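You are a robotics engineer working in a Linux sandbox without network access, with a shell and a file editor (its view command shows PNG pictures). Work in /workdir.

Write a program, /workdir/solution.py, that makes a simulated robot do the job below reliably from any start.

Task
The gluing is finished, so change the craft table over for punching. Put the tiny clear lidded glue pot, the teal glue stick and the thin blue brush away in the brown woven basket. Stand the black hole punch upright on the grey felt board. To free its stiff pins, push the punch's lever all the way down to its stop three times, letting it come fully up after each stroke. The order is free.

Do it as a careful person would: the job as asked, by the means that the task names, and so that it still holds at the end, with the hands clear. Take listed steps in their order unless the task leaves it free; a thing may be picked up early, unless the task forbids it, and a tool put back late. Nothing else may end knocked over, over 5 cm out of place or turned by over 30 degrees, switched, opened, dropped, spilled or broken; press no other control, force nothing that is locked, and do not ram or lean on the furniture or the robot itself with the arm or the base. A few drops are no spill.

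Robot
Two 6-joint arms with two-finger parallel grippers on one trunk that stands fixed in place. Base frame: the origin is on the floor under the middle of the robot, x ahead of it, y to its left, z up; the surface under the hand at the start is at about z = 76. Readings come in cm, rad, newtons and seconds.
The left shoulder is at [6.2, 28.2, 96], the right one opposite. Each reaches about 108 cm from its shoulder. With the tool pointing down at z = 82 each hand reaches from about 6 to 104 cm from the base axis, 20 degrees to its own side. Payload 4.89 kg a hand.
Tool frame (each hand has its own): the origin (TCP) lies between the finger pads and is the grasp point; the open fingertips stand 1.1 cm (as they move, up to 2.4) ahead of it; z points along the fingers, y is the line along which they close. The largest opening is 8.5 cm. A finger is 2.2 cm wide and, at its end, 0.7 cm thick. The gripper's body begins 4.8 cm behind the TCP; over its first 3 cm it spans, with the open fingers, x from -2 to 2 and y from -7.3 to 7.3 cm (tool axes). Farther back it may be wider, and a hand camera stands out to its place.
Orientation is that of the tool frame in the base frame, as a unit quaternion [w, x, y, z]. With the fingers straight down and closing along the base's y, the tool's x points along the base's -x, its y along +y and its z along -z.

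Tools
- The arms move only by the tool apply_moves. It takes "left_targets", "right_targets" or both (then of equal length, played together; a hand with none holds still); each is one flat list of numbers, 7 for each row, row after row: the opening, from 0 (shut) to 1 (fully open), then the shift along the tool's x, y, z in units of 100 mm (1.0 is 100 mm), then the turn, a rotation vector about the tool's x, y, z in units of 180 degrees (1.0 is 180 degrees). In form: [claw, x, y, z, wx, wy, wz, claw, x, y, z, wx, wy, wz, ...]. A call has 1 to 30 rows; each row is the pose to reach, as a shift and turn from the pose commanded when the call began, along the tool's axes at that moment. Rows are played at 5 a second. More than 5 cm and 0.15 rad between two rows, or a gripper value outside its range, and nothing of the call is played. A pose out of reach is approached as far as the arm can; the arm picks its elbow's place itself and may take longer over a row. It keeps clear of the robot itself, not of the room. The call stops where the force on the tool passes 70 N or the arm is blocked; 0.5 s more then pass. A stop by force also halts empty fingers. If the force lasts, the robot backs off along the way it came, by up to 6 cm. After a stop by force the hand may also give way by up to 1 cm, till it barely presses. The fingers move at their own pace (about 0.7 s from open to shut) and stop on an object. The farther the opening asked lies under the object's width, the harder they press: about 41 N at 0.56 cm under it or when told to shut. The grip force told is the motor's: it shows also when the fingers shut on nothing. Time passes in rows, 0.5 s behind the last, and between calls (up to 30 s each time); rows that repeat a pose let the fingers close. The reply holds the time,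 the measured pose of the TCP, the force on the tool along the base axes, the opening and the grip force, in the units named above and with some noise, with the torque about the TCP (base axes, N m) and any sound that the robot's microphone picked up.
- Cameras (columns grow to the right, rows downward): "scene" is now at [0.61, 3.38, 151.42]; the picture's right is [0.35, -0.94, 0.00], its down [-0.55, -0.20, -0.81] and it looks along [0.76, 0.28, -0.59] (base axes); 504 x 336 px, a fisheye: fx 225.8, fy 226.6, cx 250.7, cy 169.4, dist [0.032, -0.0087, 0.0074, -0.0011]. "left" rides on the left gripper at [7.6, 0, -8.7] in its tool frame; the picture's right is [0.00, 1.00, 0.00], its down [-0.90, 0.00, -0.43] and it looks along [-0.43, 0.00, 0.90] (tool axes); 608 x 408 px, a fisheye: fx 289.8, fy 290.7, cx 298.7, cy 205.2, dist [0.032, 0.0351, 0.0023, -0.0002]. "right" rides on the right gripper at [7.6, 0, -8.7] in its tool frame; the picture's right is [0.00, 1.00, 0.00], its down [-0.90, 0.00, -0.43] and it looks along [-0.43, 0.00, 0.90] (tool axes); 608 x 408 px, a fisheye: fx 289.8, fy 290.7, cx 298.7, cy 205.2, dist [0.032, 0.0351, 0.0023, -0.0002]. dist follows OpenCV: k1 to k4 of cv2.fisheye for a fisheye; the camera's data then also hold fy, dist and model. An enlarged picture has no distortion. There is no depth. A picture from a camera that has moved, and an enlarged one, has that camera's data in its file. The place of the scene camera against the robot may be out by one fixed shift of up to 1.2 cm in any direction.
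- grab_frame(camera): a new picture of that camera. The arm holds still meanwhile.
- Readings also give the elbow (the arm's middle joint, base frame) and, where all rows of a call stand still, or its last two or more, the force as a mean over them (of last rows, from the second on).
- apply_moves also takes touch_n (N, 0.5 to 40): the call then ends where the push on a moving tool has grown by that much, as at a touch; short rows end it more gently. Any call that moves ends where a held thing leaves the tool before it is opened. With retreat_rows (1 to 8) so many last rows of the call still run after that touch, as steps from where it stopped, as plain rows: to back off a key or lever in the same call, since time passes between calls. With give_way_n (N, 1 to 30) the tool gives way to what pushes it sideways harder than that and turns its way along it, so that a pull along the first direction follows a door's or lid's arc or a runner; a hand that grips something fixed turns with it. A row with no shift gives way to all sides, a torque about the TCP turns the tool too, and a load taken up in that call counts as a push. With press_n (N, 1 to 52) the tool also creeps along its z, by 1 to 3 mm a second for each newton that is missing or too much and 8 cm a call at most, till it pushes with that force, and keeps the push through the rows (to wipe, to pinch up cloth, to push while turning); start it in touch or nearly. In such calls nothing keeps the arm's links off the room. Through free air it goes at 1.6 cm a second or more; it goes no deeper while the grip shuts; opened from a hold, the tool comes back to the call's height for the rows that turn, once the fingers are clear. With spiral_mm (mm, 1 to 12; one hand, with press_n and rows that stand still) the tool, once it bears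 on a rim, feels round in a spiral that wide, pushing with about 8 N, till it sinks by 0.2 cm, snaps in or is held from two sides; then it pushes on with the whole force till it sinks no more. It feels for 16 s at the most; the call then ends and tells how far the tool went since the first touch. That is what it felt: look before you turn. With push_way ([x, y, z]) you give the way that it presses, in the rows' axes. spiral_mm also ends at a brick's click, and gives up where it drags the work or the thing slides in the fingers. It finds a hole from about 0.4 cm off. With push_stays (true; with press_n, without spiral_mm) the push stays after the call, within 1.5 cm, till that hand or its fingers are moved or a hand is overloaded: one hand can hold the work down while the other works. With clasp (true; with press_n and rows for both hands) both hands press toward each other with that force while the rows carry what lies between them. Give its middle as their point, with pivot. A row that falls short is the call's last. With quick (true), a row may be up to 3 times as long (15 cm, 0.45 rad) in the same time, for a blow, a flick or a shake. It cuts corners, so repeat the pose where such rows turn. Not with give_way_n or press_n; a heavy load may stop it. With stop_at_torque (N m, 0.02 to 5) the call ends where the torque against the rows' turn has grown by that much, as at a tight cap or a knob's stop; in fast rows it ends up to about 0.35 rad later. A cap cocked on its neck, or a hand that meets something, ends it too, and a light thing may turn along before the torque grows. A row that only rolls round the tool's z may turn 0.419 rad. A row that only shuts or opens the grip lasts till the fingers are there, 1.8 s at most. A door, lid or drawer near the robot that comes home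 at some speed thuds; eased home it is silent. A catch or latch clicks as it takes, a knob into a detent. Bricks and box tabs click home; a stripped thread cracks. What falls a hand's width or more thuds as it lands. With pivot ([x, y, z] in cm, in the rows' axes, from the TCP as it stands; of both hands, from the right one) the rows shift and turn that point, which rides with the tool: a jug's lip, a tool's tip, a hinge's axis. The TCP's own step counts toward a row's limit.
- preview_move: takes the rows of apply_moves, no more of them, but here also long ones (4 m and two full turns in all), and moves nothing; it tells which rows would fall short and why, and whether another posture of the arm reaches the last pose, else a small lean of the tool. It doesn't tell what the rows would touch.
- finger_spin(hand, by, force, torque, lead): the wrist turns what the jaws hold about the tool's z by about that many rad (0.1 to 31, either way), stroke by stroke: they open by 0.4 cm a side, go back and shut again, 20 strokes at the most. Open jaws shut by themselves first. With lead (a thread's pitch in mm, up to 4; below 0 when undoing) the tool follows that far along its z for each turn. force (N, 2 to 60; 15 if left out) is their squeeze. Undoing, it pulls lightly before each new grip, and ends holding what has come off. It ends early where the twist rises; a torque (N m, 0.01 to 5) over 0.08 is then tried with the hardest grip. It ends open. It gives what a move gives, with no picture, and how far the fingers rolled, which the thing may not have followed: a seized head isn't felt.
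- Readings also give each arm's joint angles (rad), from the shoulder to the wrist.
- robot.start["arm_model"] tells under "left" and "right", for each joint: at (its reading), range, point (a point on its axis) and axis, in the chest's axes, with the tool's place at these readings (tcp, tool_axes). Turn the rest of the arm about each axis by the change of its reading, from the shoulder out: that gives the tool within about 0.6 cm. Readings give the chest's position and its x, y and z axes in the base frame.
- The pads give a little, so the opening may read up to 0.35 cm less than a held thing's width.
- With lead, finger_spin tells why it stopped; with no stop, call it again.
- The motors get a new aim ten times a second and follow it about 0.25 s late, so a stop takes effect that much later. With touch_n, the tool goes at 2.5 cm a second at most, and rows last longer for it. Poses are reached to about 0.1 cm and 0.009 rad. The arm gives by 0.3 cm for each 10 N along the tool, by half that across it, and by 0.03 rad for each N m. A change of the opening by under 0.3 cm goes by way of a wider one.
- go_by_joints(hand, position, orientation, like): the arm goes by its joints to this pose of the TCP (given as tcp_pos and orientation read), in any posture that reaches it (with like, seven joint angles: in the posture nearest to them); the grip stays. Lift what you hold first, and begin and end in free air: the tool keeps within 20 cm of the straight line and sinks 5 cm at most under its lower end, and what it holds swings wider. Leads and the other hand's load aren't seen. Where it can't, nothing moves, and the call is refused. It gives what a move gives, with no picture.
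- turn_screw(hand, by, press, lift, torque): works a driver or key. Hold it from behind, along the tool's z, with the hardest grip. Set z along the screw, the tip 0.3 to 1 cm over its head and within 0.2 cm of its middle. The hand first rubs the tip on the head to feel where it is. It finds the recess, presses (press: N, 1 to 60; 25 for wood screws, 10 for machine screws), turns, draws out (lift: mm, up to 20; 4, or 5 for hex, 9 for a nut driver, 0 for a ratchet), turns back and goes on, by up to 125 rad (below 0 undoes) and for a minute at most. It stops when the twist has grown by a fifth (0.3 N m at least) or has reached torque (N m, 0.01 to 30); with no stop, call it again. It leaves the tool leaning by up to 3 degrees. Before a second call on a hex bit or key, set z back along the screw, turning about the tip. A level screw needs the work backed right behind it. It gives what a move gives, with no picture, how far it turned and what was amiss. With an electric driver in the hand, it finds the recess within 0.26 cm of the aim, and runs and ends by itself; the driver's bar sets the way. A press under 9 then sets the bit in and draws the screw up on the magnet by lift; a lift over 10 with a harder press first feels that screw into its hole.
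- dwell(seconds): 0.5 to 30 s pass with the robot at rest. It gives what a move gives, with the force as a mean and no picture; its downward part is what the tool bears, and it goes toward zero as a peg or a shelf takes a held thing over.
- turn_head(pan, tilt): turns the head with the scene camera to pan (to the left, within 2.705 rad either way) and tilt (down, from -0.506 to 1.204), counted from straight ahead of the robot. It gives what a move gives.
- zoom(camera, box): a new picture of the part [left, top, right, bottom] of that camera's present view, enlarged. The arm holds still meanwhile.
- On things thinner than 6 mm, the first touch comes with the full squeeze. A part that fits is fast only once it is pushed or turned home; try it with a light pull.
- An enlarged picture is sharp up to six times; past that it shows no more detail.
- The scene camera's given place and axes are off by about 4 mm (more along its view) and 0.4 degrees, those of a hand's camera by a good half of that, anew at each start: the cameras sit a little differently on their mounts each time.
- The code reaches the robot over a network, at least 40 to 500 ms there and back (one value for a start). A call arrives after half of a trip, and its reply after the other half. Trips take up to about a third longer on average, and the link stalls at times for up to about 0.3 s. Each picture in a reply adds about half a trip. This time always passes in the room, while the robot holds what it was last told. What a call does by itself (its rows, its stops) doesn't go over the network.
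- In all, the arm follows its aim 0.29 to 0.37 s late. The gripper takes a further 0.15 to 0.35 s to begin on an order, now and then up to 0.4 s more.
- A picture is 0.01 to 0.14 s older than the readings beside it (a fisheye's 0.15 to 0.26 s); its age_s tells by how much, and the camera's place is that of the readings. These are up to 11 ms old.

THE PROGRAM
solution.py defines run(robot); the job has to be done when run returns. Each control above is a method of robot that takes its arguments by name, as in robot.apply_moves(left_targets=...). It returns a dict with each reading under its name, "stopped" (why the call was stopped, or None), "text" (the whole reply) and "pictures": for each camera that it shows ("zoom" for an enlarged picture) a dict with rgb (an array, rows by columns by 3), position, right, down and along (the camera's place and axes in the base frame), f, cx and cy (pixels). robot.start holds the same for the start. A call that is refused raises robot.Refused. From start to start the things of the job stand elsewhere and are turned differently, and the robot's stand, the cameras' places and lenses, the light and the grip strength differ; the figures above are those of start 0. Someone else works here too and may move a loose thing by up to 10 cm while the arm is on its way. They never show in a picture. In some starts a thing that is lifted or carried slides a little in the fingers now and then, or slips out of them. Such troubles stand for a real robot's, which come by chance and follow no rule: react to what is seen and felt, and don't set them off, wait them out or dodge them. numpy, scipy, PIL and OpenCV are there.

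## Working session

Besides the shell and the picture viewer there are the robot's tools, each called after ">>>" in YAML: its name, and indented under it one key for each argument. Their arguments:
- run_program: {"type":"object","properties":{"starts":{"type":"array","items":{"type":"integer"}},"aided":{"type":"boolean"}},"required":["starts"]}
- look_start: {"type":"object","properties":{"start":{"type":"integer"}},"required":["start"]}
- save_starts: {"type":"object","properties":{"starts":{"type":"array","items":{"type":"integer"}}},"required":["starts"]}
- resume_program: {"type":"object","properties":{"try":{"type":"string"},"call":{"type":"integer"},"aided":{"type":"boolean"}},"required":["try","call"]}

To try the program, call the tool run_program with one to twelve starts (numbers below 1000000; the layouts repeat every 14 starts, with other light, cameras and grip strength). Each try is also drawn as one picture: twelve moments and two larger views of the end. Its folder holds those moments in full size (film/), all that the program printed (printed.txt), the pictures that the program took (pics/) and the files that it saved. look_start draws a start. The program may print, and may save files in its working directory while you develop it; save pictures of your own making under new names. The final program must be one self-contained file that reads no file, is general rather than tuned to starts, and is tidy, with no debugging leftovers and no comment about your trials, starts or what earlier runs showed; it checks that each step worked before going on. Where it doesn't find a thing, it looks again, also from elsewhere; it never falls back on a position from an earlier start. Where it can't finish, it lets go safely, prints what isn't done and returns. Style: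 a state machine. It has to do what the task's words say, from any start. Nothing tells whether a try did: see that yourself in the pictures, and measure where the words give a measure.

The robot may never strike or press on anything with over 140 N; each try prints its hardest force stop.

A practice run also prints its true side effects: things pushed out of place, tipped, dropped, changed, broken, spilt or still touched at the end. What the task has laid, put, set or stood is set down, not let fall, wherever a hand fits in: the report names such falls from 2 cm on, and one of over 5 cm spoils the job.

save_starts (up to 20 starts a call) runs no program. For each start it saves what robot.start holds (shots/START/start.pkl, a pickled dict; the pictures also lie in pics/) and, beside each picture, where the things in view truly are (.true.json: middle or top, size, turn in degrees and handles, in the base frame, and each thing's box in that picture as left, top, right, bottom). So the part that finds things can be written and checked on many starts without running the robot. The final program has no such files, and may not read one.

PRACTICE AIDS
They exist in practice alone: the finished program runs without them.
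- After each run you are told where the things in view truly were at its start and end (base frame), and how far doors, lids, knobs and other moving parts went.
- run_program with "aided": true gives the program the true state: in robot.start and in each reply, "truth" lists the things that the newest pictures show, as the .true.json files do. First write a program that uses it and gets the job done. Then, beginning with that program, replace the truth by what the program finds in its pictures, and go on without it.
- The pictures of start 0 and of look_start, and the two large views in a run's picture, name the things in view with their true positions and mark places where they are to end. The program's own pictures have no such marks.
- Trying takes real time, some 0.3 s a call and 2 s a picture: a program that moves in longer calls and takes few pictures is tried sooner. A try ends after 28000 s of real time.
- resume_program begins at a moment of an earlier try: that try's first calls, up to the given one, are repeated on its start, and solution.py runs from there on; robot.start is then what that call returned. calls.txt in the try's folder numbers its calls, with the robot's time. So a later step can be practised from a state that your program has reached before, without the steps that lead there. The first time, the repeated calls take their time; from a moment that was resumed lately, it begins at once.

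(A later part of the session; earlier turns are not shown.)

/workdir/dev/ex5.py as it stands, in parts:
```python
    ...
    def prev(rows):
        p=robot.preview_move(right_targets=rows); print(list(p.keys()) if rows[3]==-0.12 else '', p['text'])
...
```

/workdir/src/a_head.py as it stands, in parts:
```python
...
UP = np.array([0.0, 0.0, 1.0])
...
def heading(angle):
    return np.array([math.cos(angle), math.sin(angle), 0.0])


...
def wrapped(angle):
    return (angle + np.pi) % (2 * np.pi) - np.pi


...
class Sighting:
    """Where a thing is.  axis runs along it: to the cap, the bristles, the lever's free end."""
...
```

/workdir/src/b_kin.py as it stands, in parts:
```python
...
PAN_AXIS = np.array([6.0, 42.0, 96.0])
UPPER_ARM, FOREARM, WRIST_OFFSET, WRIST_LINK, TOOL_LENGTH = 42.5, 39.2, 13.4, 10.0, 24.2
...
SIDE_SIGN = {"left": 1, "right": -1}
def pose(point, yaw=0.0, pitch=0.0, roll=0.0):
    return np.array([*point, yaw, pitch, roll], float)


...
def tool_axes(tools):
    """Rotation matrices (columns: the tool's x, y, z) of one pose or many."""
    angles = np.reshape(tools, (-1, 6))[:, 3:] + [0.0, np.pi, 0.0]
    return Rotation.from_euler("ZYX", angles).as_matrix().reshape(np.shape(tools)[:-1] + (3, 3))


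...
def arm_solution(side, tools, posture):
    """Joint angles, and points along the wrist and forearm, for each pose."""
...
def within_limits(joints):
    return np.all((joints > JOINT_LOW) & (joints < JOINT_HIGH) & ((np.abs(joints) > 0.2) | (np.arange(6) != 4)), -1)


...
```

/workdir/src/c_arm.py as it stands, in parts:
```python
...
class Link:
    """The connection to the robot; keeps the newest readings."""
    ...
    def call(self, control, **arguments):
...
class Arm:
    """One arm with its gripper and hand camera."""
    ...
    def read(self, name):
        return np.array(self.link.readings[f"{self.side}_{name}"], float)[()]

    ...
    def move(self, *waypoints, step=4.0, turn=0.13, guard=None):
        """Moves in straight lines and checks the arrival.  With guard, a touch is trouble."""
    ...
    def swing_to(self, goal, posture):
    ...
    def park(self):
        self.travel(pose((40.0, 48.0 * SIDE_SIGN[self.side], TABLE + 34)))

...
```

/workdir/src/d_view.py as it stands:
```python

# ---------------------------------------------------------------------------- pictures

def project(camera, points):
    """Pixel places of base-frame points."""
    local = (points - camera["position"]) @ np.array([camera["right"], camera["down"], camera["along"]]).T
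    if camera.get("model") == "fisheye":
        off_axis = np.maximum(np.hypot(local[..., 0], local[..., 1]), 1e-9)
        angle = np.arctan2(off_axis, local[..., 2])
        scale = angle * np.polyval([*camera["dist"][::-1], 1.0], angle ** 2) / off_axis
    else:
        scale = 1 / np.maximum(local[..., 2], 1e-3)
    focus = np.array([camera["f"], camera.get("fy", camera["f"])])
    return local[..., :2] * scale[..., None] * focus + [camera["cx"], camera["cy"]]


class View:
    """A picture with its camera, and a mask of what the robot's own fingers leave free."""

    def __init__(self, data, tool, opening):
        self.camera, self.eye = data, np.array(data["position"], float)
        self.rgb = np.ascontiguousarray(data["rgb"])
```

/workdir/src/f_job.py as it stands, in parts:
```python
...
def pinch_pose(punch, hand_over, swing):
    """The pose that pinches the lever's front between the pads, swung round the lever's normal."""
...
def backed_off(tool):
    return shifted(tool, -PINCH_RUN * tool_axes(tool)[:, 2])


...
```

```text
truly, at the start (base frame, cm): glue stick middle [45.5, 10.0, 80.8], turned -72.0 degrees; woven basket middle [42.9, 27.7, 83.3], turned -93.0 degrees; glue pot middle [84.1, 24.2, 77.2], turned -178.0 degrees; glue brush middle [78.3, 4.5, 76.6], turned 32.0 degrees; hole punch middle [43.9, -54.9, 77.9], turned 170.0 degrees; felt ironing board top [49.0, -9.0, 77.2], turned -90.0 degrees; hole punch lever middle [44.1, -53.9, 81.8], turned to -0.0 degrees (shut 0.0, open 16.0); basket handle middle [50.1, 27.6, 88.6], turned to 97.0 degrees (shut -97.0, open 97.0); felt ironing board middle [49.0, -9.0, 76.6], turned -90.0 degrees
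truly, at the end (base frame, cm): glue stick middle [40.8, 27.7, 81.5], turned -6.0 degrees; woven basket middle [42.9, 27.7, 83.3], turned -93.0 degrees; glue pot middle [45.0, 27.7, 77.7], turned -178.0 degrees; glue brush middle [44.7, 29.0, 82.6], turned 62.0 degrees; hole punch middle [43.9, -55.1, 77.9], turned 170.0 degrees; felt ironing board top [49.0, -9.0, 77.2], turned -90.0 degrees; hole punch lever middle [44.1, -54.0, 81.8], turned to -0.0 degrees (shut 0.0, open 16.0); basket handle middle [50.1, 27.6, 88.6], turned to 97.0 degrees (shut -97.0, open 97.0); paper plate middle [81.1, -44.4, 76.7], turned 180.0 degrees; ruled pad middle [81.0, -61.5, 76.3], turned -179.0 degrees
truly, parts that move: hole punch lever turns from 0 (shut) to 16 (open) degrees: -0 at the start, -0 to 16 on the way, -0 at the end; basket handle turns from -97 (shut) to 97 (open) degrees: 97 at the start, 97 to 97 on the way, 97 at the end; glue pot lid turns from 0 (shut) to 150 (open) degrees: -0 at the start, -0 to -0 on the way, -0 at the end
-> [45.5, 10.0, 84.9] -72.0 0
   [truth] 88.3 glue stick [45.5, 10.0, 84.9] -> [40.8, 27.7, 98.3] -6.0 0
   [truth] 95.6 glue stick [40.8, 27.7, 98.3] -> [40.8, 27.7, 88.5] -6.0 0
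   [truth] 99.0 glue stick [40.8, 27.7, 88.5] -> [40.8, 27.7, 83.1] -6.0 0
   [truth] 102.1 glue stick [40.8, 27.7, 83.1] -> [40.8, 27.7, 81.6] -6.0 0
    in basket glue pot [2.1 0.  1.7] 0 [76.7, 78.8] planned [2.1 0.  1.8]
    in basket glue stick [-2.1  0.   5.5] 0 [76.7, 86.4] planned [-2.1 -0.   5.4]
   [truth] 141.6 glue brush [78.4, 4.5, 76.6] -> [78.4, 4.5, 80.6] 32.0 29
   [truth] 146.8 glue brush [78.4, 4.5, 80.6] -> [52.6, 23.4, 98.6] 54.0 45
   [truth] 149.0 glue brush [52.6, 23.4, 98.6] -> [45.1, 29.2, 100.3] 60.0 53
   [truth] 156.4 glue brush [45.1, 29.2, 100.2] -> [45.1, 29.2, 90.4] 60.0 52
   [truth] 159.7 glue brush [45.1, 29.2, 90.4] -> [45.2, 29.2, 85.0] 60.0 52
   [truth] 163.0 glue brush [45.2, 29.2, 85.0] -> [45.1, 29.1, 83.4] 60.0 44
   [truth] 164.9 glue brush [45.1, 29.1, 83.4] -> [44.7, 29.0, 82.6] 62.0 39
    in basket glue pot [2.1 0.  1.7] 0 [76.7, 78.8] planned [2.1 0.  1.8]
    in basket glue stick [-2.1  0.   5.5] 0 [76.7, 86.4] planned [-2.1 -0.   5.4]
    in basket brush [1.8 1.3 6.6] 39 [76.6, 88.7] planned [2.2 1.4 7.2]
hole punch: the right hand would fall short: row 17, 18, 19, 20 (row 17: the arm would meet the robot's body; short by 0.4 cm and 0.07 rad; no clear posture reaches the last pose from here; it does with the tool turned by [-0.175, 0.07, -0.175] rad about the base axes)
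hole punch: the right hand would fall short: row 17, 18, 19, 20 (row 17: the arm would meet the robot's body; short by 0.4 cm and 0.07 rad; no clear posture reaches the last pose from here; it does with the tool turned by [-0.175, 0.07, -0.175] rad about the base axes)
hole punch: the right hand would fall short: row 17, 18, 19, 20 (row 17: the arm would meet the robot's body; short by 0.4 cm and 0.07 rad; no clear posture reaches the last pose from here; it does with the tool turned by [-0.175, 0.07, -0.175] rad about the base axes)
hole punch: the right hand would fall short: row 17, 18, 19, 20 (row 17: the arm would meet the robot's body; short by 0.4 cm and 0.07 rad; no clear posture reaches the last pose from here; it does with the tool turned by [-0.175, 0.07, -0.175] rad about the base axes)
   stroke 0.01 2.14 27.87 37.35 0.01
   top 0.0
   stroke 0.01 2.15 27.37 37.44 0.01
   top -0.01
   stroke 0.01 2.13 26.45 34.92 0.01
   top 0.0
Not done: hole punch

start 10: the program ran to its end; ended at 278 s after 207 calls; force stops 0; side effects: none; picture: runs/009_start10/film.png
truly, at the start (base frame, cm): glue stick middle [72.4, 13.2, 80.8], turned 123.0 degrees; woven basket middle [53.2, 22.9, 83.3], turned 37.0 degrees; glue pot middle [89.1, 24.2, 77.2], turned -178.0 degrees; glue brush middle [83.3, 4.5, 76.6], turned 32.0 degrees; hole punch middle [44.5, -39.0, 77.9], turned 119.0 degrees; felt ironing board top [54.0, -9.0, 77.2], turned -90.0 degrees; hole punch lever middle [45.4, -38.5, 81.8], turned to -0.0 degrees (shut 0.0, open 16.0); basket handle middle [48.7, 28.6, 88.6], turned to 97.0 degrees (shut -97.0, open 97.0); felt ironing board middle [54.0, -9.0, 76.6], turned -90.0 degrees
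truly, at the end (base frame, cm): glue stick middle [51.1, 22.9, 81.5], turned 123.0 degrees; woven basket middle [53.2, 22.9, 83.3], turned 37.0 degrees; glue pot middle [55.4, 22.9, 77.7], turned -178.0 degrees; glue brush middle [54.8, 24.3, 82.5], turned 64.0 degrees; hole punch middle [53.2, -8.7, 79.1], turned 59.0 degrees; hole punch lever middle [54.1, -9.2, 83.0], turned to -0.0 degrees (shut 0.0, open 16.0); felt ironing board middle [53.9, -8.9, 76.6], turned -90.0 degrees; paper towel middle [77.4, -14.7, 76.7], its own corners [[83.7, -7.6, 77.3], [70.4, -8.5, 76.2], [71.3, -21.8, 76.2], [83.9, -20.8, 79.2]], 98% lying open; basket handle middle [48.7, 28.6, 88.6], turned to 97.0 degrees (shut -97.0, open 97.0); glue pot lid middle [55.3, 22.9, 78.8], turned to -0.0 degrees (shut 0.0, open 150.0); phlox sprig middle [86.6, 1.6, 76.4], turned 180.0 degrees; kraft card box middle [93.3, -16.7, 77.3], turned 171.0 degrees; mounting card middle [92.9, -16.7, 76.4], turned 172.0 degrees; envelope middle [95.4, -17.2, 78.8], turned 164.0 degrees; ruled pad middle [91.0, 7.2, 76.2], turned 180.0 degrees; embossed kraft card middle [95.5, -19.5, 78.9], turned 166.0 degrees
truly, parts that move: hole punch lever turns from 0 (shut) to 16 (open) degrees: -0 at the start, -0 to 16 on the way, -0 at the end; basket handle turns from -97 (shut) to 97 (open) degrees: 97 at the start, 97 to 97 on the way, 97 at the end; glue pot lid turns from 0 (shut) to 150 (open) degrees: -0 at the start, -0 to -0 on the way, -0 at the end
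   [truth] 29.2 glue pot [89.1, 24.2, 77.2] -> [89.2, 24.1, 81.2] -178.0 2
   [truth] 34.1 glue pot [89.2, 24.1, 81.2] -> [55.5, 22.8, 94.5] -178.0 2
   [truth] 41.6 glue pot [55.5, 22.8, 94.5] -> [55.5, 22.9, 84.7] -178.0 2
   [truth] 44.7 glue pot [55.5, 22.9, 84.7] -> [55.5, 22.9, 79.4] -178.0 2
   [truth] 47.5 glue pot [55.5, 22.9, 79.4] -> [55.4, 22.9, 77.7] -178.0 2
    in basket glue pot [2.2 0.  1.7] 0 [76.7, 78.8] planned [2.1 0.  1.8]
   [truth] 73.5 glue stick [72.4, 13.2, 80.9] -> [72.4, 13.2, 84.8] 123.0 0
   [truth] 77.9 glue stick [72.4, 13.2, 84.8] -> [51.1, 22.9, 98.3] 123.0 0
   [truth] 84.3 glue stick [51.1, 22.9, 98.3] -> [51.1, 22.9, 88.6] 123.0 0
   [truth] 87.4 glue stick [51.1, 22.9, 88.6] -> [51.1, 22.8, 83.1] 123.0 0
   [truth] 90.3 glue stick [51.1, 22.9, 83.1] -> [51.1, 22.9, 81.6] 123.0 0
    in basket glue pot [2.2 0.  1.7] 0 [76.7, 78.8] planned [2.1 0.  1.8]
    in basket glue stick [-2.1  0.   5.5] 0 [76.7, 86.4] planned [-2.1  0.   5.5]
   [truth] 126.4 glue brush [83.3, 4.5, 76.7] -> [83.3, 4.5, 80.6] 32.0 28
   [truth] 131.4 glue brush [83.3, 4.5, 80.6] -> [57.2, 22.7, 99.8] 58.0 48
   [truth] 132.7 glue brush [57.2, 22.7, 99.8] -> [55.3, 24.2, 100.3] 60.0 51
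   [truth] 139.2 glue brush [55.3, 24.2, 100.3] -> [55.3, 24.3, 90.4] 60.0 50
   [truth] 142.4 glue brush [55.3, 24.3, 90.4] -> [55.4, 24.2, 85.0] 60.0 50
   [truth] 145.5 glue brush [55.4, 24.2, 85.0] -> [55.3, 24.2, 83.0] 60.0 42
   [truth] 147.3 glue brush [55.3, 24.2, 83.0] -> [54.8, 24.3, 82.5] 64.0 39
    in basket glue pot [2.2 0.  1.7] 0 [76.7, 78.8] planned [2.1 0.  1.8]
    in basket glue stick [-2.1  0.   5.5] 0 [76.7, 86.4] planned [-2.1  0.   5.5]
    in basket brush [1.6 1.4 6.5] 39 [76.6, 88.5] planned [2.2 1.4 6.9]
   [truth] 200.2 hole punch [44.4, -39.1, 78.2] -> [44.3, -39.0, 81.0] 119.0 1
   [truth] 204.5 hole punch [44.3, -39.1, 81.0] -> [53.4, -9.2, 81.1] 58.0 1
   [truth] 208.8 hole punch [53.4, -9.1, 81.0] -> [53.4, -9.0, 79.2] 58.0 1
   stroke -0.11 2.01 22.72 31.34 0.01
   top 0.08
   stroke -0.11 2.01 23.93 30.94 0.01
   top 0.09
   stroke -0.11 2.01 23.61 31.01 0.01
   top 0.11
All done.

start 11: the program ran to its end; ended at 331 s after 232 calls; force stops 0; side effects: none; picture: runs/009_start11/film.png
truly, at the start (base frame, cm): glue stick middle [67.4, 1.7, 80.8], turned -12.0 degrees; woven basket middle [48.4, 28.3, 83.3], turned -9.0 degrees; glue pot middle [89.1, 29.2, 77.2], turned -178.0 degrees; glue brush middle [83.4, 9.5, 76.6], turned 32.0 degrees; hole punch middle [47.1, -46.6, 77.9], turned -61.0 degrees; felt ironing board top [54.0, -4.0, 77.2], turned -90.0 degrees; hole punch lever middle [46.2, -47.1, 81.8], turned to -0.0 degrees (shut 0.0, open 16.0); basket handle middle [49.3, 35.4, 88.6], turned to 97.0 degrees (shut -97.0, open 97.0)
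truly, at the end (base frame, cm): glue stick middle [46.4, 28.3, 81.5], turned -12.0 degrees; woven basket middle [48.4, 28.3, 83.3], turned -9.0 degrees; glue brush middle [50.1, 29.7, 82.5], turned 64.0 degrees; hole punch middle [47.2, -46.6, 77.9], turned -61.0 degrees; felt ironing board top [54.0, -4.0, 77.2], turned -90.0 degrees; hole punch lever middle [46.3, -47.1, 81.8], turned to -0.0 degrees (shut 0.0, open 16.0); basket handle middle [49.3, 35.4, 88.6], turned to 97.0 degrees (shut -97.0, open 97.0)
truly, parts that move: hole punch lever turns from 0 (shut) to 16 (open) degrees: -0 at the start, -0 to 16 on the way, -0 at the end; basket handle turns from -97 (shut) to 97 (open) degrees: 97 at the start, 97 to 97 on the way, 97 at the end; glue pot lid turns from 0 (shut) to 150 (open) degrees: -0 at the start, -0 to 0.1 on the way, -0 at the end
4, 1.8, 84.8] -12.0 0
   [truth] 89.1 glue stick [67.4, 1.8, 84.8] -> [46.4, 28.3, 98.2] -12.0 0
   [truth] 97.5 glue stick [46.4, 28.3, 98.2] -> [46.4, 28.3, 88.4] -12.0 0
   [truth] 100.9 glue stick [46.4, 28.3, 88.4] -> [46.3, 28.4, 83.2] -12.0 0
   [truth] 104.1 glue stick [46.3, 28.4, 83.2] -> [46.4, 28.3, 81.6] -12.0 0
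    in basket glue pot [ 2.2 -0.1  1.7] 0 [76.7, 78.8] planned [2.1 0.  1.8]
    in basket glue stick [-2.   0.   5.5] 0 [76.7, 86.4] planned [-2.1  0.   5.5]
   [truth] 143.6 glue brush [83.4, 9.5, 76.6] -> [83.3, 9.5, 80.6] 32.0 28
   [truth] 148.9 glue brush [83.3, 9.5, 80.6] -> [56.3, 25.7, 98.9] 55.0 46
   [truth] 150.9 glue brush [56.3, 25.7, 98.9] -> [50.6, 29.6, 100.1] 60.0 52
   [truth] 158.2 glue brush [50.6, 29.6, 100.1] -> [50.6, 29.7, 90.4] 60.0 52
   [truth] 161.6 glue brush [50.6, 29.7, 90.4] -> [50.5, 29.8, 84.9] 60.0 46
   [truth] 164.5 glue brush [50.5, 29.8, 84.9] -> [50.6, 29.6, 83.5] 60.0 45
   [truth] 166.7 glue brush [50.6, 29.6, 83.5] -> [50.1, 29.7, 82.5] 64.0 38
    in basket glue pot [ 2.2 -0.1  1.7] 0 [76.7, 78.8] planned [2.1 0.  1.8]
    in basket glue stick [-2.   0.   5.5] 0 [76.7, 86.4] planned [-2.1  0.   5.5]
    in basket brush [1.7 1.4 6.5] 38 [76.6, 88.5] planned [2.2 1.4 7.5]
hole punch: the right hand would fall short: row 15, 16, 17, 18 (row 15: the arm would meet the robot's body; short by 1.1 cm and 0.105 rad; no clear posture reaches the last pose from here; it does with the tool turned by [-0.122, 0.227, 0.0] rad about the base axes)
hole punch: the right hand would fall short: row 15, 16, 17, 18 (row 15: the arm would meet the robot's body; short by 1.1 cm and 0.105 rad; no clear posture reaches the last pose from here; it does with the tool turned by [-0.122, 0.227, 0.0] rad about the base axes)
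hole punch: the right hand would fall short: row 15, 16, 17, 18 (row 15: the arm would meet the robot's body; short by 1.1 cm and 0.105 rad; no clear posture reaches the last pose from here; it does with the tool turned by [-0.122, 0.227, 0.0] rad about the base axes)
hole punch: the right hand would fall short: row 15, 16, 17, 18 (row 15: the arm would meet the robot's body; short by 1.1 cm and 0.105 rad; no clear posture reaches the last pose from here; it does with the tool turned by [-0.122, 0.227, 0.0] rad about the base axes)
   stroke -0.01 2.12 27.17 36.14 0.01
   top 0.02
   stroke -0.01 2.11 29.97 38.46 0.0
   top 0.01
   stroke -0.01 2.1 29.69 38.82 0.01
   top 0.02
Not done: hole punch

start 12: the program ran to its end; ended at 269 s after 209 calls; force stops 0; side effects: none; picture: runs/009_start12/film.png
truly, at the start (base frame, cm): glue stick middle [61.5, 5.0, 80.8], turned 18.0 degrees; woven basket middle [53.4, 27.2, 83.3], turned -8.0 degrees; glue pot middle [84.1, 24.2, 77.2], turned -178.0 degrees; glue brush middle [78.3, 4.5, 76.6], turned 32.0 degrees; hole punch middle [45.7, -50.1, 77.9], turned 130.0 degrees; felt ironing board top [49.0, -9.0, 77.2], turned -90.0 degrees; hole punch lever middle [46.5, -49.5, 81.8], turned to -0.0 degrees (shut 0.0, open 16.0); basket handle middle [54.2, 34.4, 88.6], turned to 97.0 degrees (shut -97.0, open 97.0); felt ironing board middle [49.0, -9.0, 76.6], turned -90.0 degrees; paper towel middle [72.4, -14.7, 76.7], its own corners [[78.7, -7.6, 77.3], [65.4, -8.5, 76.2], [66.3, -21.8, 76.2], [78.9, -20.8, 79.2]], 98% lying open; glue pot lid middle [84.0, 24.2, 78.3], turned to -0.0 degrees (shut 0.0, open 150.0); paper plate middle [81.6, 26.7, 76.7], turned 180.0 degrees
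truly, at the end (base frame, cm): glue stick middle [51.4, 27.2, 81.5], turned 18.0 degrees; woven basket middle [53.4, 27.2, 83.3], turned -8.0 degrees; glue brush middle [54.9, 28.7, 82.5], turned 66.0 degrees; hole punch middle [48.6, -8.9, 79.1], turned 85.0 degrees; hole punch lever middle [49.7, -9.0, 83.0], turned to -0.0 degrees (shut 0.0, open 16.0); felt ironing board middle [48.9, -9.0, 76.6], turned -90.0 degrees; paper towel middle [72.4, -14.7, 76.7], its own corners [[78.7, -7.6, 77.3], [65.4, -8.5, 76.2], [66.3, -21.8, 76.2], [78.9, -20.8, 79.2]], 98% lying open; basket handle middle [54.2, 34.4, 88.6], turned to 97.0 degrees (shut -97.0, open 97.0); phlox sprig middle [81.6, 1.6, 76.4], turned 180.0 degrees; kraft card box middle [88.3, -16.7, 77.3], turned 171.0 degrees; mounting card middle [87.9, -16.7, 76.4], turned 172.0 degrees; ruled pad middle [86.0, 7.2, 76.2], turned 180.0 degrees; envelope middle [90.4, -17.2, 78.8], turned 164.0 degrees; embossed kraft card middle [90.5, -19.5, 78.9], turned 166.0 degrees
truly, parts that move: hole punch lever turns from 0 (shut) to 16 (open) degrees: -0 at the start, -0 to 16 on the way, -0 at the end; basket handle turns from -97 (shut) to 97 (open) degrees: 97 at the start, 97 to 97 on the way, 97 at the end; glue pot lid turns from 0 (shut) to 150 (open) degrees: -0 at the start, -0 to -0 on the way, -0 at the end
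   [truth] 28.4 glue pot [84.1, 24.2, 77.2] -> [84.1, 24.2, 81.1] -178.0 2
   [truth] 33.1 glue pot [84.1, 24.2, 81.1] -> [55.7, 27.2, 94.6] -160.0 2
   [truth] 39.4 glue pot [55.7, 27.2, 94.6] -> [55.6, 27.2, 84.8] -160.0 2
   [truth] 42.5 glue pot [55.6, 27.2, 84.8] -> [55.6, 27.1, 79.3] -160.0 2
   [truth] 45.3 glue pot [55.6, 27.1, 79.3] -> [55.6, 27.1, 77.8] -160.0 2
    in basket glue pot [ 2.2 -0.1  1.7] 0 [76.7, 78.8] planned [2.1 0.  1.8]
   [truth] 70.5 glue stick [61.5, 5.0, 80.9] -> [61.6, 5.0, 84.9] 18.0 0
   [truth] 74.8 glue stick [61.6, 5.0, 84.9] -> [51.3, 27.2, 98.4] 18.0 0
   [truth] 81.2 glue stick [51.3, 27.1, 98.4] -> [51.4, 27.2, 88.6] 18.0 0
   [truth] 84.3 glue stick [51.4, 27.2, 88.6] -> [51.3, 27.2, 83.1] 18.0 0
   [truth] 87.2 glue stick [51.3, 27.2, 83.1] -> [51.4, 27.2, 81.6] 18.0 0
    in basket glue pot [ 2.2 -0.1  1.7] 0 [76.7, 78.8] planned [2.1 0.  1.8]
    in basket glue stick [-2.   0.   5.5] 0 [76.7, 86.4] planned [-2.1 -0.   5.5]
   [truth] 122.1 glue brush [78.3, 4.5, 76.6] -> [78.3, 4.5, 80.6] 32.0 30
   [truth] 127.0 glue brush [78.3, 4.5, 80.6] -> [57.1, 26.9, 99.8] 58.0 51
   [truth] 128.2 glue brush [57.1, 26.9, 99.8] -> [55.6, 28.6, 100.3] 60.0 53
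   [truth] 134.6 glue brush [55.6, 28.6, 100.3] -> [55.6, 28.6, 90.4] 60.0 53
   [truth] 137.7 glue brush [55.6, 28.6, 90.4] -> [55.6, 28.6, 85.0] 60.0 53
   [truth] 140.4 glue brush [55.6, 28.6, 85.0] -> [55.6, 28.6, 83.6] 60.0 50
   [truth] 142.2 glue brush [55.6, 28.6, 83.6] -> [54.9, 28.7, 82.5] 66.0 48
    in basket glue pot [ 2.2 -0.1  1.7] 0 [76.7, 78.8] planned [2.1 0.  1.8]
    in basket glue stick [-2.   0.   5.5] 0 [76.7, 86.4] planned [-2.1 -0.   5.5]
    in basket brush [1.5 1.5 6.5] 48 [76.5, 88.5] planned [2.2 1.4 7.4]
   [truth] 193.6 hole punch [45.6, -50.2, 78.0] -> [45.6, -50.2, 80.8] 130.0 1
   [truth] 198.7 hole punch [45.6, -50.2, 80.8] -> [48.8, -10.9, 80.8] 87.0 1
   [truth] 200.1 hole punch [48.7, -10.9, 80.9] -> [48.9, -8.9, 80.9] 85.0 1
   [truth] 204.2 hole punch [48.9, -8.9, 80.9] -> [48.9, -9.0, 79.2] 85.0 1
   stroke 0.0 2.14 21.52 29.9 0.02
   top 0.0
   stroke 0.0 2.15 21.54 29.84 0.02
   top -0.01
   stroke 0.0 2.14 20.63 29.57 0.01
   top 0.01
All done.
```

```bash
cd /workdir; for s in 3 5 7 8 9 11; do echo == $s; grep -v "in basket" runs/009_start$s/printed.txt | grep -v "glue" | cut -c1-170 | head -6; done; cat > dev/ex7.py <<'EOF'
import json,re
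def fk(side,j):
    sign=SIDE_SIGN[side]; pan=-sign*j[0]; lean,bend,nod,swing,spin=j[1:]
    out=heading(pan); across=np.cross(UP,out)
    d=lambda a: out*math.sin(a)+UP*math.cos(a)
    knuckle=UPPER_ARM*d(lean)+FOREARM*d(lean+bend)-sign*WRIST_OFFSET*across
    link=d(lean+bend-(nod-np.pi/2))
    z=np.cross(across,link)*math.sin(swing)-sign*across*math.cos(swing)
    s=sign*spin
    x=-link*math.cos(s)+np.cross(z,link)*math.sin(s)
    M=np.column_stack([x,np.cross(z,x),z])
    return PAN_AXIS*[1,sign,1]+knuckle+WRIST_LINK*link+TOOL_LENGTH*z,M
def run(robot):
    link=Link(robot); link.calls_left=10**6
    L,R=Arm(link,'left'),Arm(link,'right'); L.park()
    seed=int(abs(link.readings['right_tcp_pos'][0]*100+link.readings['right_tcp_pos'][1]*1000)); rng=np.random.default_rng(seed)
    out=[]
    R.opening=3.6; R.move(pose((55,-35,118)))
    for posture in (1,-1):
      for ho in (1,-1):
        # a free pose of this family
        c=[pinch_pose(Sighting(np.array([62,-35,105.]),heading(a)),ho,0) for a in np.radians(np.arange(90,271,10))]
        J=arm_solution('right',np.array(c),posture)[0]
        k=np.argmin(np.abs(np.abs(J[:,4])-1.4)+10*~within_limits(J))
        try: R.swing_to(c[k],posture)
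        except Trouble as t: print(t); continue
        start=R.tool; M=tool_axes(start)
        for i in range(90):
            g=pinch_pose(Sighting(np.array([rng.uniform(36,68),rng.uniform(-68,5),76+rng.uniform(0,4)+(rng.random()<.25)*12]),heading(rng.uniform(-np.pi,np.pi))),ho,rng.choice([0,0,.3,-.3,.6,-.6]))
            if rng.random()<.5: g=backed_off(g)
            g[3]=start[3]+wrapped(g[3]-start[3])
            n=28; b=start+(g-start)*(np.arange(1,n+1)/n)[:,None]
            b[:,2]=start[2]+(g[2]-start[2])*np.minimum(1,np.arange(1,n+1)/10)
            rows=np.column_stack([np.full(n,3.6/8.5),(b[:,:3]-start[:3])@M/10,Rotation.from_matrix(M.T@tool_axes(b)).as_rotvec()/np.pi])
            try: r=link.call('preview_move',right_targets=rows.ravel().tolist())
            except Trouble as t: print(t); continue
            out.append(dict(posture=posture,poses=b.tolist(),text=r.get('right hand would fall short')))
        json.dump(out,open('prev.json','w'))
    print(len(out),sum(bool(o['text']) for o in out))
EOF
cat src/a_head.py src/b_kin.py src/c_arm.py src/d_view.py src/f_job.py dev/ex7.py > solution.py; python3 -m py_compile solution.py
```

```text
== 3
hole punch: the right hand would fall short: row 4, 5, 6, 7, 8 (row 4: the arm would meet the robot's body; short by 0.4 cm and 0.0 rad; no clear posture reaches the last
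hole punch: the right hand would fall short: row 5, 6, 7, 8 (row 5: the arm would meet the robot's body; short by 1.2 cm and 0.0 rad; no clear posture reaches the last po
hole punch: the right hand would fall short: row 5, 6, 7, 8 (row 5: the arm would meet the robot's body; short by 1.2 cm and 0.0 rad; no clear posture reaches the last po
hole punch: the right hand would fall short: row 5, 6, 7, 8 (row 5: the arm would meet the robot's body; short by 1.2 cm and 0.0 rad; no clear posture reaches the last po
   stroke -0.05 2.07 26.63 34.72 0.01
   top 0.03
== 5
hole punch: the right hand would fall short: row 1, 2, 3, 4, 5, 6, 7, 8, 9 (row 1: the arm would meet the robot's body; short by 0.8 cm and 0.0 rad; another posture of th
hole punch: the right hand would fall short: row 2, 3 (row 2: the arm would meet the robot's body; short by 2.4 cm and 0.0 rad; another posture of the arm reaches the las
hole punch: the right hand would fall short: row 2, 3 (row 2: the arm would meet the robot's body; short by 1.4 cm and 0.0 rad; another posture of the arm reaches the las
hole punch: the right hand would fall short: row 2, 3 (row 2: the arm would meet the robot's body; short by 2.6 cm and 0.0 rad; another posture of the arm reaches the las
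lever strokes: the right hand would fall short: row 1, 2, 3 (row 1: the arm would meet the robot's body; short by 1.8 cm and 0.0 rad; no clear posture reaches the last po
lever strokes: the right hand would fall short: row 2, 3 (row 2: joint 4 at its end (1 is at the shoulder); short by 0.8 cm and 0.0 rad; no clear posture reaches the last
== 7
hole punch: the right hand would fall short: row 3, 4, 5, 6, 7, 8, 9 (row 3: the arm would meet the robot's body; short by 0.3 cm and 0.0 rad; no clear posture reaches th
hole punch: the right hand would fall short: row 4, 5, 6, 7, 8, 9 (row 4: the arm would meet the robot's body; short by 1.0 cm and 0.0 rad; no clear posture reaches the l
hole punch: the right hand would fall short: row 4, 5, 6, 7, 8, 9 (row 4: the arm would meet the robot's body; short by 1.1 cm and 0.0 rad; no clear posture reaches the l
hole punch: the right hand would fall short: row 4, 5, 6, 7, 8, 9 (row 4: the arm would meet the robot's body; short by 1.1 cm and 0.0 rad; no clear posture reaches the l
   stroke 0.0 2.13 27.4 35.21 0.01
   top 0.0
== 8
   [truth] 262.5 hole punch [55.9, -51.7, 78.0] -> [55.9, -51.7, 81.0] -108.0 1
   [truth] 268.1 hole punch [55.9, -51.7, 81.0] -> [54.3, -12.9, 80.9] -94.0 1
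   [truth] 270.4 hole punch [54.3, -12.9, 81.0] -> [54.1, -9.1, 81.0] -93.0 1
   [truth] 276.8 hole punch [54.1, -9.1, 81.0] -> [54.1, -9.0, 79.2] -93.0 1
hole punch: the right hand would fall short: row 3, 4, 5, 6, 7, 8, 9 (row 3: the arm would meet the robot's body; short by 0.6 cm and 0.0 rad; no clear posture reaches th
hole punch: the right hand would fall short: row 3, 4, 5, 6, 7, 8, 9 (row 3: the arm would meet the robot's body; short by 0.6 cm and 0.0 rad; no clear posture reaches th
== 9
hole punch: the right hand would fall short: row 17, 18, 19, 20 (row 17: the arm would meet the robot's body; short by 0.4 cm and 0.07 rad; no clear posture reaches the l
hole punch: the right hand would fall short: row 17, 18, 19, 20 (row 17: the arm would meet the robot's body; short by 0.4 cm and 0.07 rad; no clear posture reaches the l
hole punch: the right hand would fall short: row 17, 18, 19, 20 (row 17: the arm would meet the robot's body; short by 0.4 cm and 0.07 rad; no clear posture reaches the l
hole punch: the right hand would fall short: row 17, 18, 19, 20 (row 17: the arm would meet the robot's body; short by 0.4 cm and 0.07 rad; no clear posture reaches the l
   stroke 0.01 2.14 27.87 37.35 0.01
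   top 0.0
== 11
hole punch: the right hand would fall short: row 15, 16, 17, 18 (row 15: the arm would meet the robot's body; short by 1.1 cm and 0.105 rad; no clear posture reaches the 
hole punch: the right hand would fall short: row 15, 16, 17, 18 (row 15: the arm would meet the robot's body; short by 1.1 cm and 0.105 rad; no clear posture reaches the 
hole punch: the right hand would fall short: row 15, 16, 17, 18 (row 15: the arm would meet the robot's body; short by 1.1 cm and 0.105 rad; no clear posture reaches the 
hole punch: the right hand would fall short: row 15, 16, 17, 18 (row 15: the arm would meet the robot's body; short by 1.1 cm and 0.105 rad; no clear posture reaches the 
   stroke -0.01 2.12 27.17 36.14 0.01
   top 0.02
```

>>> run_program:
  starts: [14,15,16]
  aided: true

```text
start 14: the program ran to its end; ended at 76 s after 368 calls; force stops 0; side effects: none; picture: runs/010_start14/film.png
truly, at the start (base frame, cm): glue stick middle [63.4, 17.2, 80.8], turned 177.0 degrees; woven basket middle [49.6, 31.1, 83.3], turned -3.0 degrees; glue pot middle [84.1, 29.2, 77.2], turned -178.0 degrees; glue brush middle [78.4, 9.5, 76.6], turned 32.0 degrees; hole punch middle [59.5, -32.6, 77.9], turned -99.0 degrees; felt ironing board top [49.0, -4.0, 77.2], turned -90.0 degrees; hole punch lever middle [58.5, -32.5, 81.8], turned to -0.0 degrees (shut 0.0, open 16.0); basket handle middle [49.8, 38.3, 88.6], turned to 97.0 degrees (shut -97.0, open 97.0)
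truly, at the end (base frame, cm): glue stick middle [63.4, 17.2, 80.8], turned 177.0 degrees; woven basket middle [49.6, 31.1, 83.3], turned -3.0 degrees; glue pot middle [84.1, 29.2, 77.2], turned -178.0 degrees; glue brush middle [78.4, 9.5, 76.6], turned 32.0 degrees; hole punch middle [59.5, -32.6, 77.9], turned -99.0 degrees; felt ironing board top [49.0, -4.0, 77.2], turned -90.0 degrees; hole punch lever middle [58.5, -32.5, 81.8], turned to -0.0 degrees (shut 0.0, open 16.0); basket handle middle [49.8, 38.3, 88.6], turned to 97.0 degrees (shut -97.0, open 97.0); paper plate middle [81.1, -39.4, 76.7], turned 180.0 degrees
truly, parts that move: hole punch lever turns from 0 (shut) to 16 (open) degrees: -0 at the start, -0 to -0 on the way, -0 at the end; basket handle turns from -97 (shut) to 97 (open) degrees: 97 at the start, 97 to 97 on the way, 97 at the end
360 289

start 15: the program ran to its end; ended at 71 s after 368 calls; force stops 0; side effects: none; picture: runs/010_start15/film.png
truly, at the start (base frame, cm): glue stick middle [64.4, 2.1, 80.8], turned -117.0 degrees; woven basket middle [44.4, 28.7, 83.3], turned 97.0 degrees; glue pot middle [84.1, 29.2, 77.2], turned -178.0 degrees; glue brush middle [78.4, 9.5, 76.6], turned 32.0 degrees; hole punch middle [38.8, -45.9, 77.9], turned 107.0 degrees; felt ironing board top [49.0, -4.0, 77.2], turned -90.0 degrees; hole punch lever middle [39.8, -45.6, 81.8], turned to -0.0 degrees (shut 0.0, open 16.0); basket handle middle [37.3, 27.6, 88.6], turned to 97.0 degrees (shut -97.0, open 97.0); felt ironing board middle [49.0, -4.0, 76.6], turned -90.0 degrees; paper towel middle [72.4, -9.7, 76.7], its own corners [[78.7, -2.6, 77.3], [65.4, -3.5, 76.2], [66.3, -16.8, 76.2],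 [78.9, -15.8, 79.2]], 98% lying open
truly, at the end (base frame, cm): glue stick middle [64.4, 2.1, 80.8], turned -117.0 degrees; woven basket middle [44.4, 28.7, 83.3], turned 97.0 degrees; glue pot middle [84.1, 29.2, 77.2], turned -178.0 degrees; glue brush middle [78.4, 9.5, 76.6], turned 32.0 degrees; hole punch middle [38.8, -45.9, 77.9], turned 107.0 degrees; felt ironing board top [49.0, -4.0, 77.2], turned -90.0 degrees; hole punch lever middle [39.8, -45.6, 81.8], turned to -0.0 degrees (shut 0.0, open 16.0); basket handle middle [37.3, 27.6, 88.6], turned to 97.0 degrees (shut -97.0, open 97.0); paper plate middle [81.1, -39.4, 76.7], turned 180.0 degrees
truly, parts that move: hole punch lever turns from 0 (shut) to 16 (open) degrees: -0 at the start, -0 to -0 on the way, -0 at the end; basket handle turns from -97 (shut) to 97 (open) degrees: 97 at the start, 97 to 97 on the way, 97 at the end
360 290

start 16: the program ran to its end; ended at 195 s after 368 calls; force stops 0; side effects: none; picture: runs/010_start16/film.png
truly, at the start (base frame, cm): glue stick middle [74.2, 10.0, 80.8], turned 42.0 degrees; woven basket middle [62.6, 30.9, 83.3], turned 47.0 degrees; glue pot middle [94.1, 24.2, 77.2], turned -178.0 degrees; glue brush middle [88.3, 4.5, 76.6], turned 32.0 degrees; hole punch middle [56.0, -51.6, 77.9], turned 80.0 degrees; felt ironing board top [59.0, -9.0, 77.2], turned -90.0 degrees; hole punch lever middle [57.0, -51.8, 81.8], turned to -0.0 degrees (shut 0.0, open 16.0); basket handle middle [57.2, 35.7, 88.6], turned to 97.0 degrees (shut -97.0, open 97.0); felt ironing board middle [59.0, -9.0, 76.6], turned -90.0 degrees
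truly, at the end (base frame, cm): glue stick middle [74.2, 10.0, 80.8], turned 42.0 degrees; woven basket middle [62.6, 30.9, 83.3], turned 47.0 degrees; glue pot middle [94.1, 24.2, 77.2], turned -178.0 degrees; glue brush middle [88.3, 4.5, 76.6], turned 32.0 degrees; hole punch middle [56.0, -51.6, 77.9], turned 80.0 degrees; felt ironing board top [59.0, -9.0, 77.2], turned -90.0 degrees; hole punch lever middle [57.0, -51.8, 81.8], turned to -0.0 degrees (shut 0.0, open 16.0); basket handle middle [57.2, 35.7, 88.6], turned to 97.0 degrees (shut -97.0, open 97.0); felt ironing board middle [59.0, -9.0, 76.6], turned -90.0 degrees
truly, parts that move: hole punch lever turns from 0 (shut) to 16 (open) degrees: -0 at the start, -0 to -0 on the way, -0 at the end; basket handle turns from -97 (shut) to 97 (open) degrees: 97 at the start, 97 to 97 on the way, 97 at the end
360 283
```

```bash
cd /workdir; cat > dev/selfcol.py <<'EOF'
import json,re,glob,collections
for f in ('a_head','b_kin'): exec(open(f'/workdir/src/{f}.py').read())
np.set_printoptions(precision=2,suppress=True,linewidth=150)
D=[o for f in glob.glob('/workdir/runs/010*/prev.json') for o in json.load(open(f))]
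def segd(p1,q1,p2,q2):
    t=np.linspace(0,1,21)[:,None,None]; P=p1+(q1-p1)*t; d=q2-p2
    s=np.clip(np.vecdot(P-p2,d)/np.maximum(np.vecdot(d,d),1e-9),0,1); return np.linalg.norm(P-p2-s[...,None]*d,axis=-1).min(0)
def feats(tools,po):
    J,pts=arm_solution('right',tools,po); M=tool_axes(tools); T=tools[:,:3]; z=M[...,2]; x=M[...,0]; y=M[...,1]
    sh=PAN_AXIS*[1,-1,1]+0*T; kn,fe,el=pts[:,0],pts[:,1],pts[:,4]; ac=(kn-fe)/13.4; W=T-24.2*z
    body=dict(pan=(sh-UP*12,sh+UP*2),shoulder=(sh+4*ac,sh+16*ac),upper=(sh+13.8*ac,el+13.8*ac),fore=(el+.7*ac,fe+.7*ac),w1=(fe-ac,kn),trunk=(0*T+UP*20,0*T+UP*140),bar=(0*T+[6,-42,76],0*T+[6,42,76]))
    hand=dict(wr=(W-2*z,W+6*z),grip=(W+10*z,T-7*z),cam=(T-10*z+8.1*x,T-10*z+8.1*x),fing=(T-5*z,T+z),kn=(kn,kn),fe=(fe,fe))
    F={}
    for a in hand:
        for b in body:
            if a in('kn','fe') and b in('fore','w1'): continue
            F[a+'-'+b]=segd(*hand[a],*body[b])
    return J,F
if __name__=='__main__':
    C=collections.Counter(); OK=[];BAD=[]
    for o in D:
        P=np.array(o['poses']); k=len(P); why=None
        if o['text']:
            m=re.search(r'\(row (\d+): ([^;]*);',o['text']); k=int(m[1])-1; why=m[2]
        C[why]+=1
        if k: OK.append((P[:k],o['posture']))
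        if why and 'body' in why: BAD.append((P[k:k+1],o['posture']))
        elif why: 
            J=arm_solution('right',P[k],o['posture'])[0][0]
            if within_limits(J) and C[why]<12: print(why,J)
    print(C)
    fo=[feats(*a) for a in OK]; fb=[feats(*a) for a in BAD]
    Jo=np.vstack([f[0] for f in fo]); Jb=np.vstack([f[0] for f in fb]); print('ok joints',Jo.min(0),Jo.max(0))
    Fo={k:np.concatenate([f[1][k] for f in fo]) for k in fo[0][1]}; Fb={k:np.concatenate([f[1][k] for f in fb]) for k in fo[0][1]}
    left=np.ones(len(Jb),bool)
    for k in Fo: 
        n=(Fb[k]<Fo[k].min()+0.3).sum()
        if n: print(k,round(Fo[k].min(),2),np.percentile(Fo[k],[.1,1]),n); left&=~(Fb[k]<Fo[k].min()+0.3)
    print('unexplained',left.sum(),'of',len(left))
    import pickle; pickle.dump((OK,BAD,Jo,Jb,Fo,Fb),open('/tmp/sc.pkl','wb'))
    for i in np.where(left)[0][:25]: print(BAD[i][1],BAD[i][0][0],Jb[i])
EOF
python3 dev/selfcol.py
```

```text
joint 4 at its end (1 is at the shoulder) [-1.34 -0.18  2.49  1.36  0.43  2.14]
joint 4 at its end (1 is at the shoulder) [-1.57 -0.43  2.6   1.18  0.44  2.16]
joint 4 at its end (1 is at the shoulder) [-0.71  0.54  2.06  1.77  0.36  2.29]
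joint 4 at its end (1 is at the shoulder) [-0.03  0.82  1.7   2.04  0.24  2.55]
joint 4 at its end (1 is at the shoulder) [0.19 0.6  2.06 1.88 0.33 2.26]
joint 4 at its end (1 is at the shoulder) [-0.59  0.63  2.01  1.85  0.34  2.25]
joint 4 at its end (1 is at the shoulder) [-0.91  0.35  2.35  1.69  0.46  2.04]
joint 4 at its end (1 is at the shoulder) [-0.66  0.6   2.02  1.98  0.3   2.43]
joint 4 at its end (1 is at the shoulder) [-0.75  0.37  2.28  1.64  0.43  2.03]
joint 4 at its end (1 is at the shoulder) [-1.21  0.3   2.36  1.62  0.48  2.11]
joint 4 at its end (1 is at the shoulder) [-0.56  0.31  2.05  1.64  0.3   2.48]
joint 6 at its end (1 is at the shoulder) [-0.35  0.64  2.27  2.55  0.24 -0.3 ]
joint 6 at its end (1 is at the shoulder) [-0.56  0.49  2.43  2.71  0.23 -0.28]
joint 6 at its end (1 is at the shoulder) [-0.55  0.58  2.23  2.59  0.25 -0.26]
joint 6 at its end (1 is at the shoulder) [-0.91  0.4   2.56  2.69  0.25 -0.26]
joint 6 at its end (1 is at the shoulder) [-0.68  0.41  2.36  2.49  0.24 -0.33]
joint 6 at its end (1 is at the shoulder) [-0.85  0.32  2.52  2.57  0.24 -0.23]
joint 6 at its end (1 is at the shoulder) [-1.04  0.05  2.65  2.62  0.24 -0.07]
joint 6 at its end (1 is at the shoulder) [-0.6   0.51  2.43  2.8   0.25 -0.15]
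joint 6 at its end (1 is at the shoulder) [-0.81  0.46  2.43  2.68  0.24 -0.24]
joint 6 at its end (1 is at the shoulder) [-0.67  0.27  2.3   2.21  0.26 -0.36]
Counter({"the arm would meet the robot's body": 496, None: 218, 'joint 6 at its end (1 is at the shoulder)': 190, 'joint 4 at its end (1 is at the shoulder)': 176})
ok joints [-1.8  -0.84  1.08 -1.34 -2.82 -3.14] [1.16 1.94 3.14 4.94 2.86 3.14]
wr-pan 15.43 [16.69 18.37] 4
wr-shoulder 11.92 [12.66 14.12] 30
wr-upper 0.4 [4.14 8.14] 3
wr-fore 7.34 [7.94 9.67] 2
wr-w1 10.0 [10. 10.] 496
grip-shoulder 14.14 [16.06 20.4 ] 6
grip-fore 3.74 [5.77 9.11] 2
grip-w1 10.37 [10.69 10.88] 207
grip-bar 16.42 [19.52 25.76] 1
cam-pan 14.9 [20.21 29.29] 1
cam-shoulder 14.23 [16.82 22.19] 1
cam-fore 3.09 [3.56 5.25] 5
cam-w1 3.0 [5.65 7.  ] 1
cam-bar 17.92 [21.48 27.96] 1
fing-pan 24.39 [28.69 34.13] 1
fing-upper 16.73 [19.01 21.72] 3
fing-fore 7.78 [ 9.31 13.1 ] 2
fing-w1 12.02 [12.82 13.28] 19
fing-bar 21.6 [25.89 31.86] 1
kn-pan 13.43 [14.3  17.43] 5
kn-shoulder 3.27 [ 6.71 13.46] 4
kn-upper 0.4 [ 5.61 12.38] 4
fe-pan 0.86 [ 4.98 11.15] 1
fe-shoulder 5.16 [ 7.81 14.04] 4
fe-upper 13.8 [14.89 18.53] 4
fe-bar 7.35 [11.15 14.56] 1
unexplained 0 of 496
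```

```bash
cd /workdir; cat > dev/selfcol2.py <<'EOF'
import sys; sys.path.insert(0,'dev'); from selfcol import *
OK=[];BAD=[];other=[]
for o in D:
    P=np.array(o['poses']); k=len(P); why=None
    if o['text']:
        m=re.search(r'\(row (\d+): ([^;]*);',o['text']); k=int(m[1])-1; why=m[2]
    J=arm_solution('right',P,o['posture'])[0]
    bad=~within_limits(J)|(np.abs(J[:,4])<0.25); bad[1:]|=np.abs(np.diff(J,axis=0)).max(1)>0.5
    lim=np.argmax(bad) if bad.any() else 99
    if min(k,lim): OK.append((P[:min(k,lim)],o['posture']))
    if why and k<lim:
        if 'body' in why: BAD.append((P[k:k+1],o['posture']))
        else: other.append((why[:8],J[k],J[k]-J[k-1]))
fo=[feats(*a) for a in OK]; fb=[feats(*a) for a in BAD]
Jo=np.vstack([f[0] for f in fo]); Jb=np.vstack([f[0] for f in fb]); print('ok joints',Jo.min(0),Jo.max(0),len(Jo),len(Jb),len(other))
for x in other[:12]: print(x)
Fo={k:np.concatenate([f[1][k] for f in fo]) for k in fo[0][1]}; Fb={k:np.concatenate([f[1][k] for f in fb]) for k in fo[0][1]}
left=np.ones(len(Jb),bool)
for k in Fo: 
    if k=='wr-w1': continue
    n=(Fb[k]<Fo[k].min()+0.1).sum()
    if n: print(k,round(Fo[k].min(),2),np.percentile(Fo[k],[.1,1]),n); left&=~(Fb[k]<Fo[k].min()+0.1)
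print('unexplained',left.sum(),'of',len(left))
import pickle; pickle.dump((OK,BAD,Jo,Jb,Fo,Fb),open('/tmp/sc.pkl','wb'))
im=np.full((900,1800,3),255,np.uint8)
for J,c,r in((Jo,(200,200,200),1),(Jb,(0,0,255),3)):
    for j in J:
        cv2.circle(im,(int(450+j[4]*140),int(700-j[3]*130)),r,c,-1); cv2.circle(im,(int(1350+j[4]*140),int(450-j[5]*130)),r,c,-1)
cv2.imwrite('dev/t.png',im)
EOF
python3 dev/selfcol2.py
```

```text
ok joints [-1.33 -0.52  1.08 -0.7  -2.82 -2.89] [1.16 1.13 2.8  4.7  2.86 2.54] 14433 436 0
wr-pan 16.24 [17.27 19.24] 4
wr-shoulder 11.92 [12.95 15.13] 10
grip-shoulder 16.13 [20.24 23.95] 1
grip-upper 17.1 [19.7  21.79] 1
grip-fore 8.52 [ 9.15 10.16] 2
grip-w1 10.37 [10.67 10.86] 12
cam-fore 3.62 [4.32 5.54] 3
cam-w1 3.0 [5.6  6.86] 1
cam-trunk 24.71 [27.54 37.33] 1
fing-shoulder 22.43 [26.8  30.93] 1
fing-upper 23.93 [27.16 29.69] 1
fing-fore 12.27 [12.89 13.55] 4
fing-w1 12.02 [12.75 13.23] 8
kn-bar 14.94 [19.43 23.68] 1
unexplained 407 of 436
```

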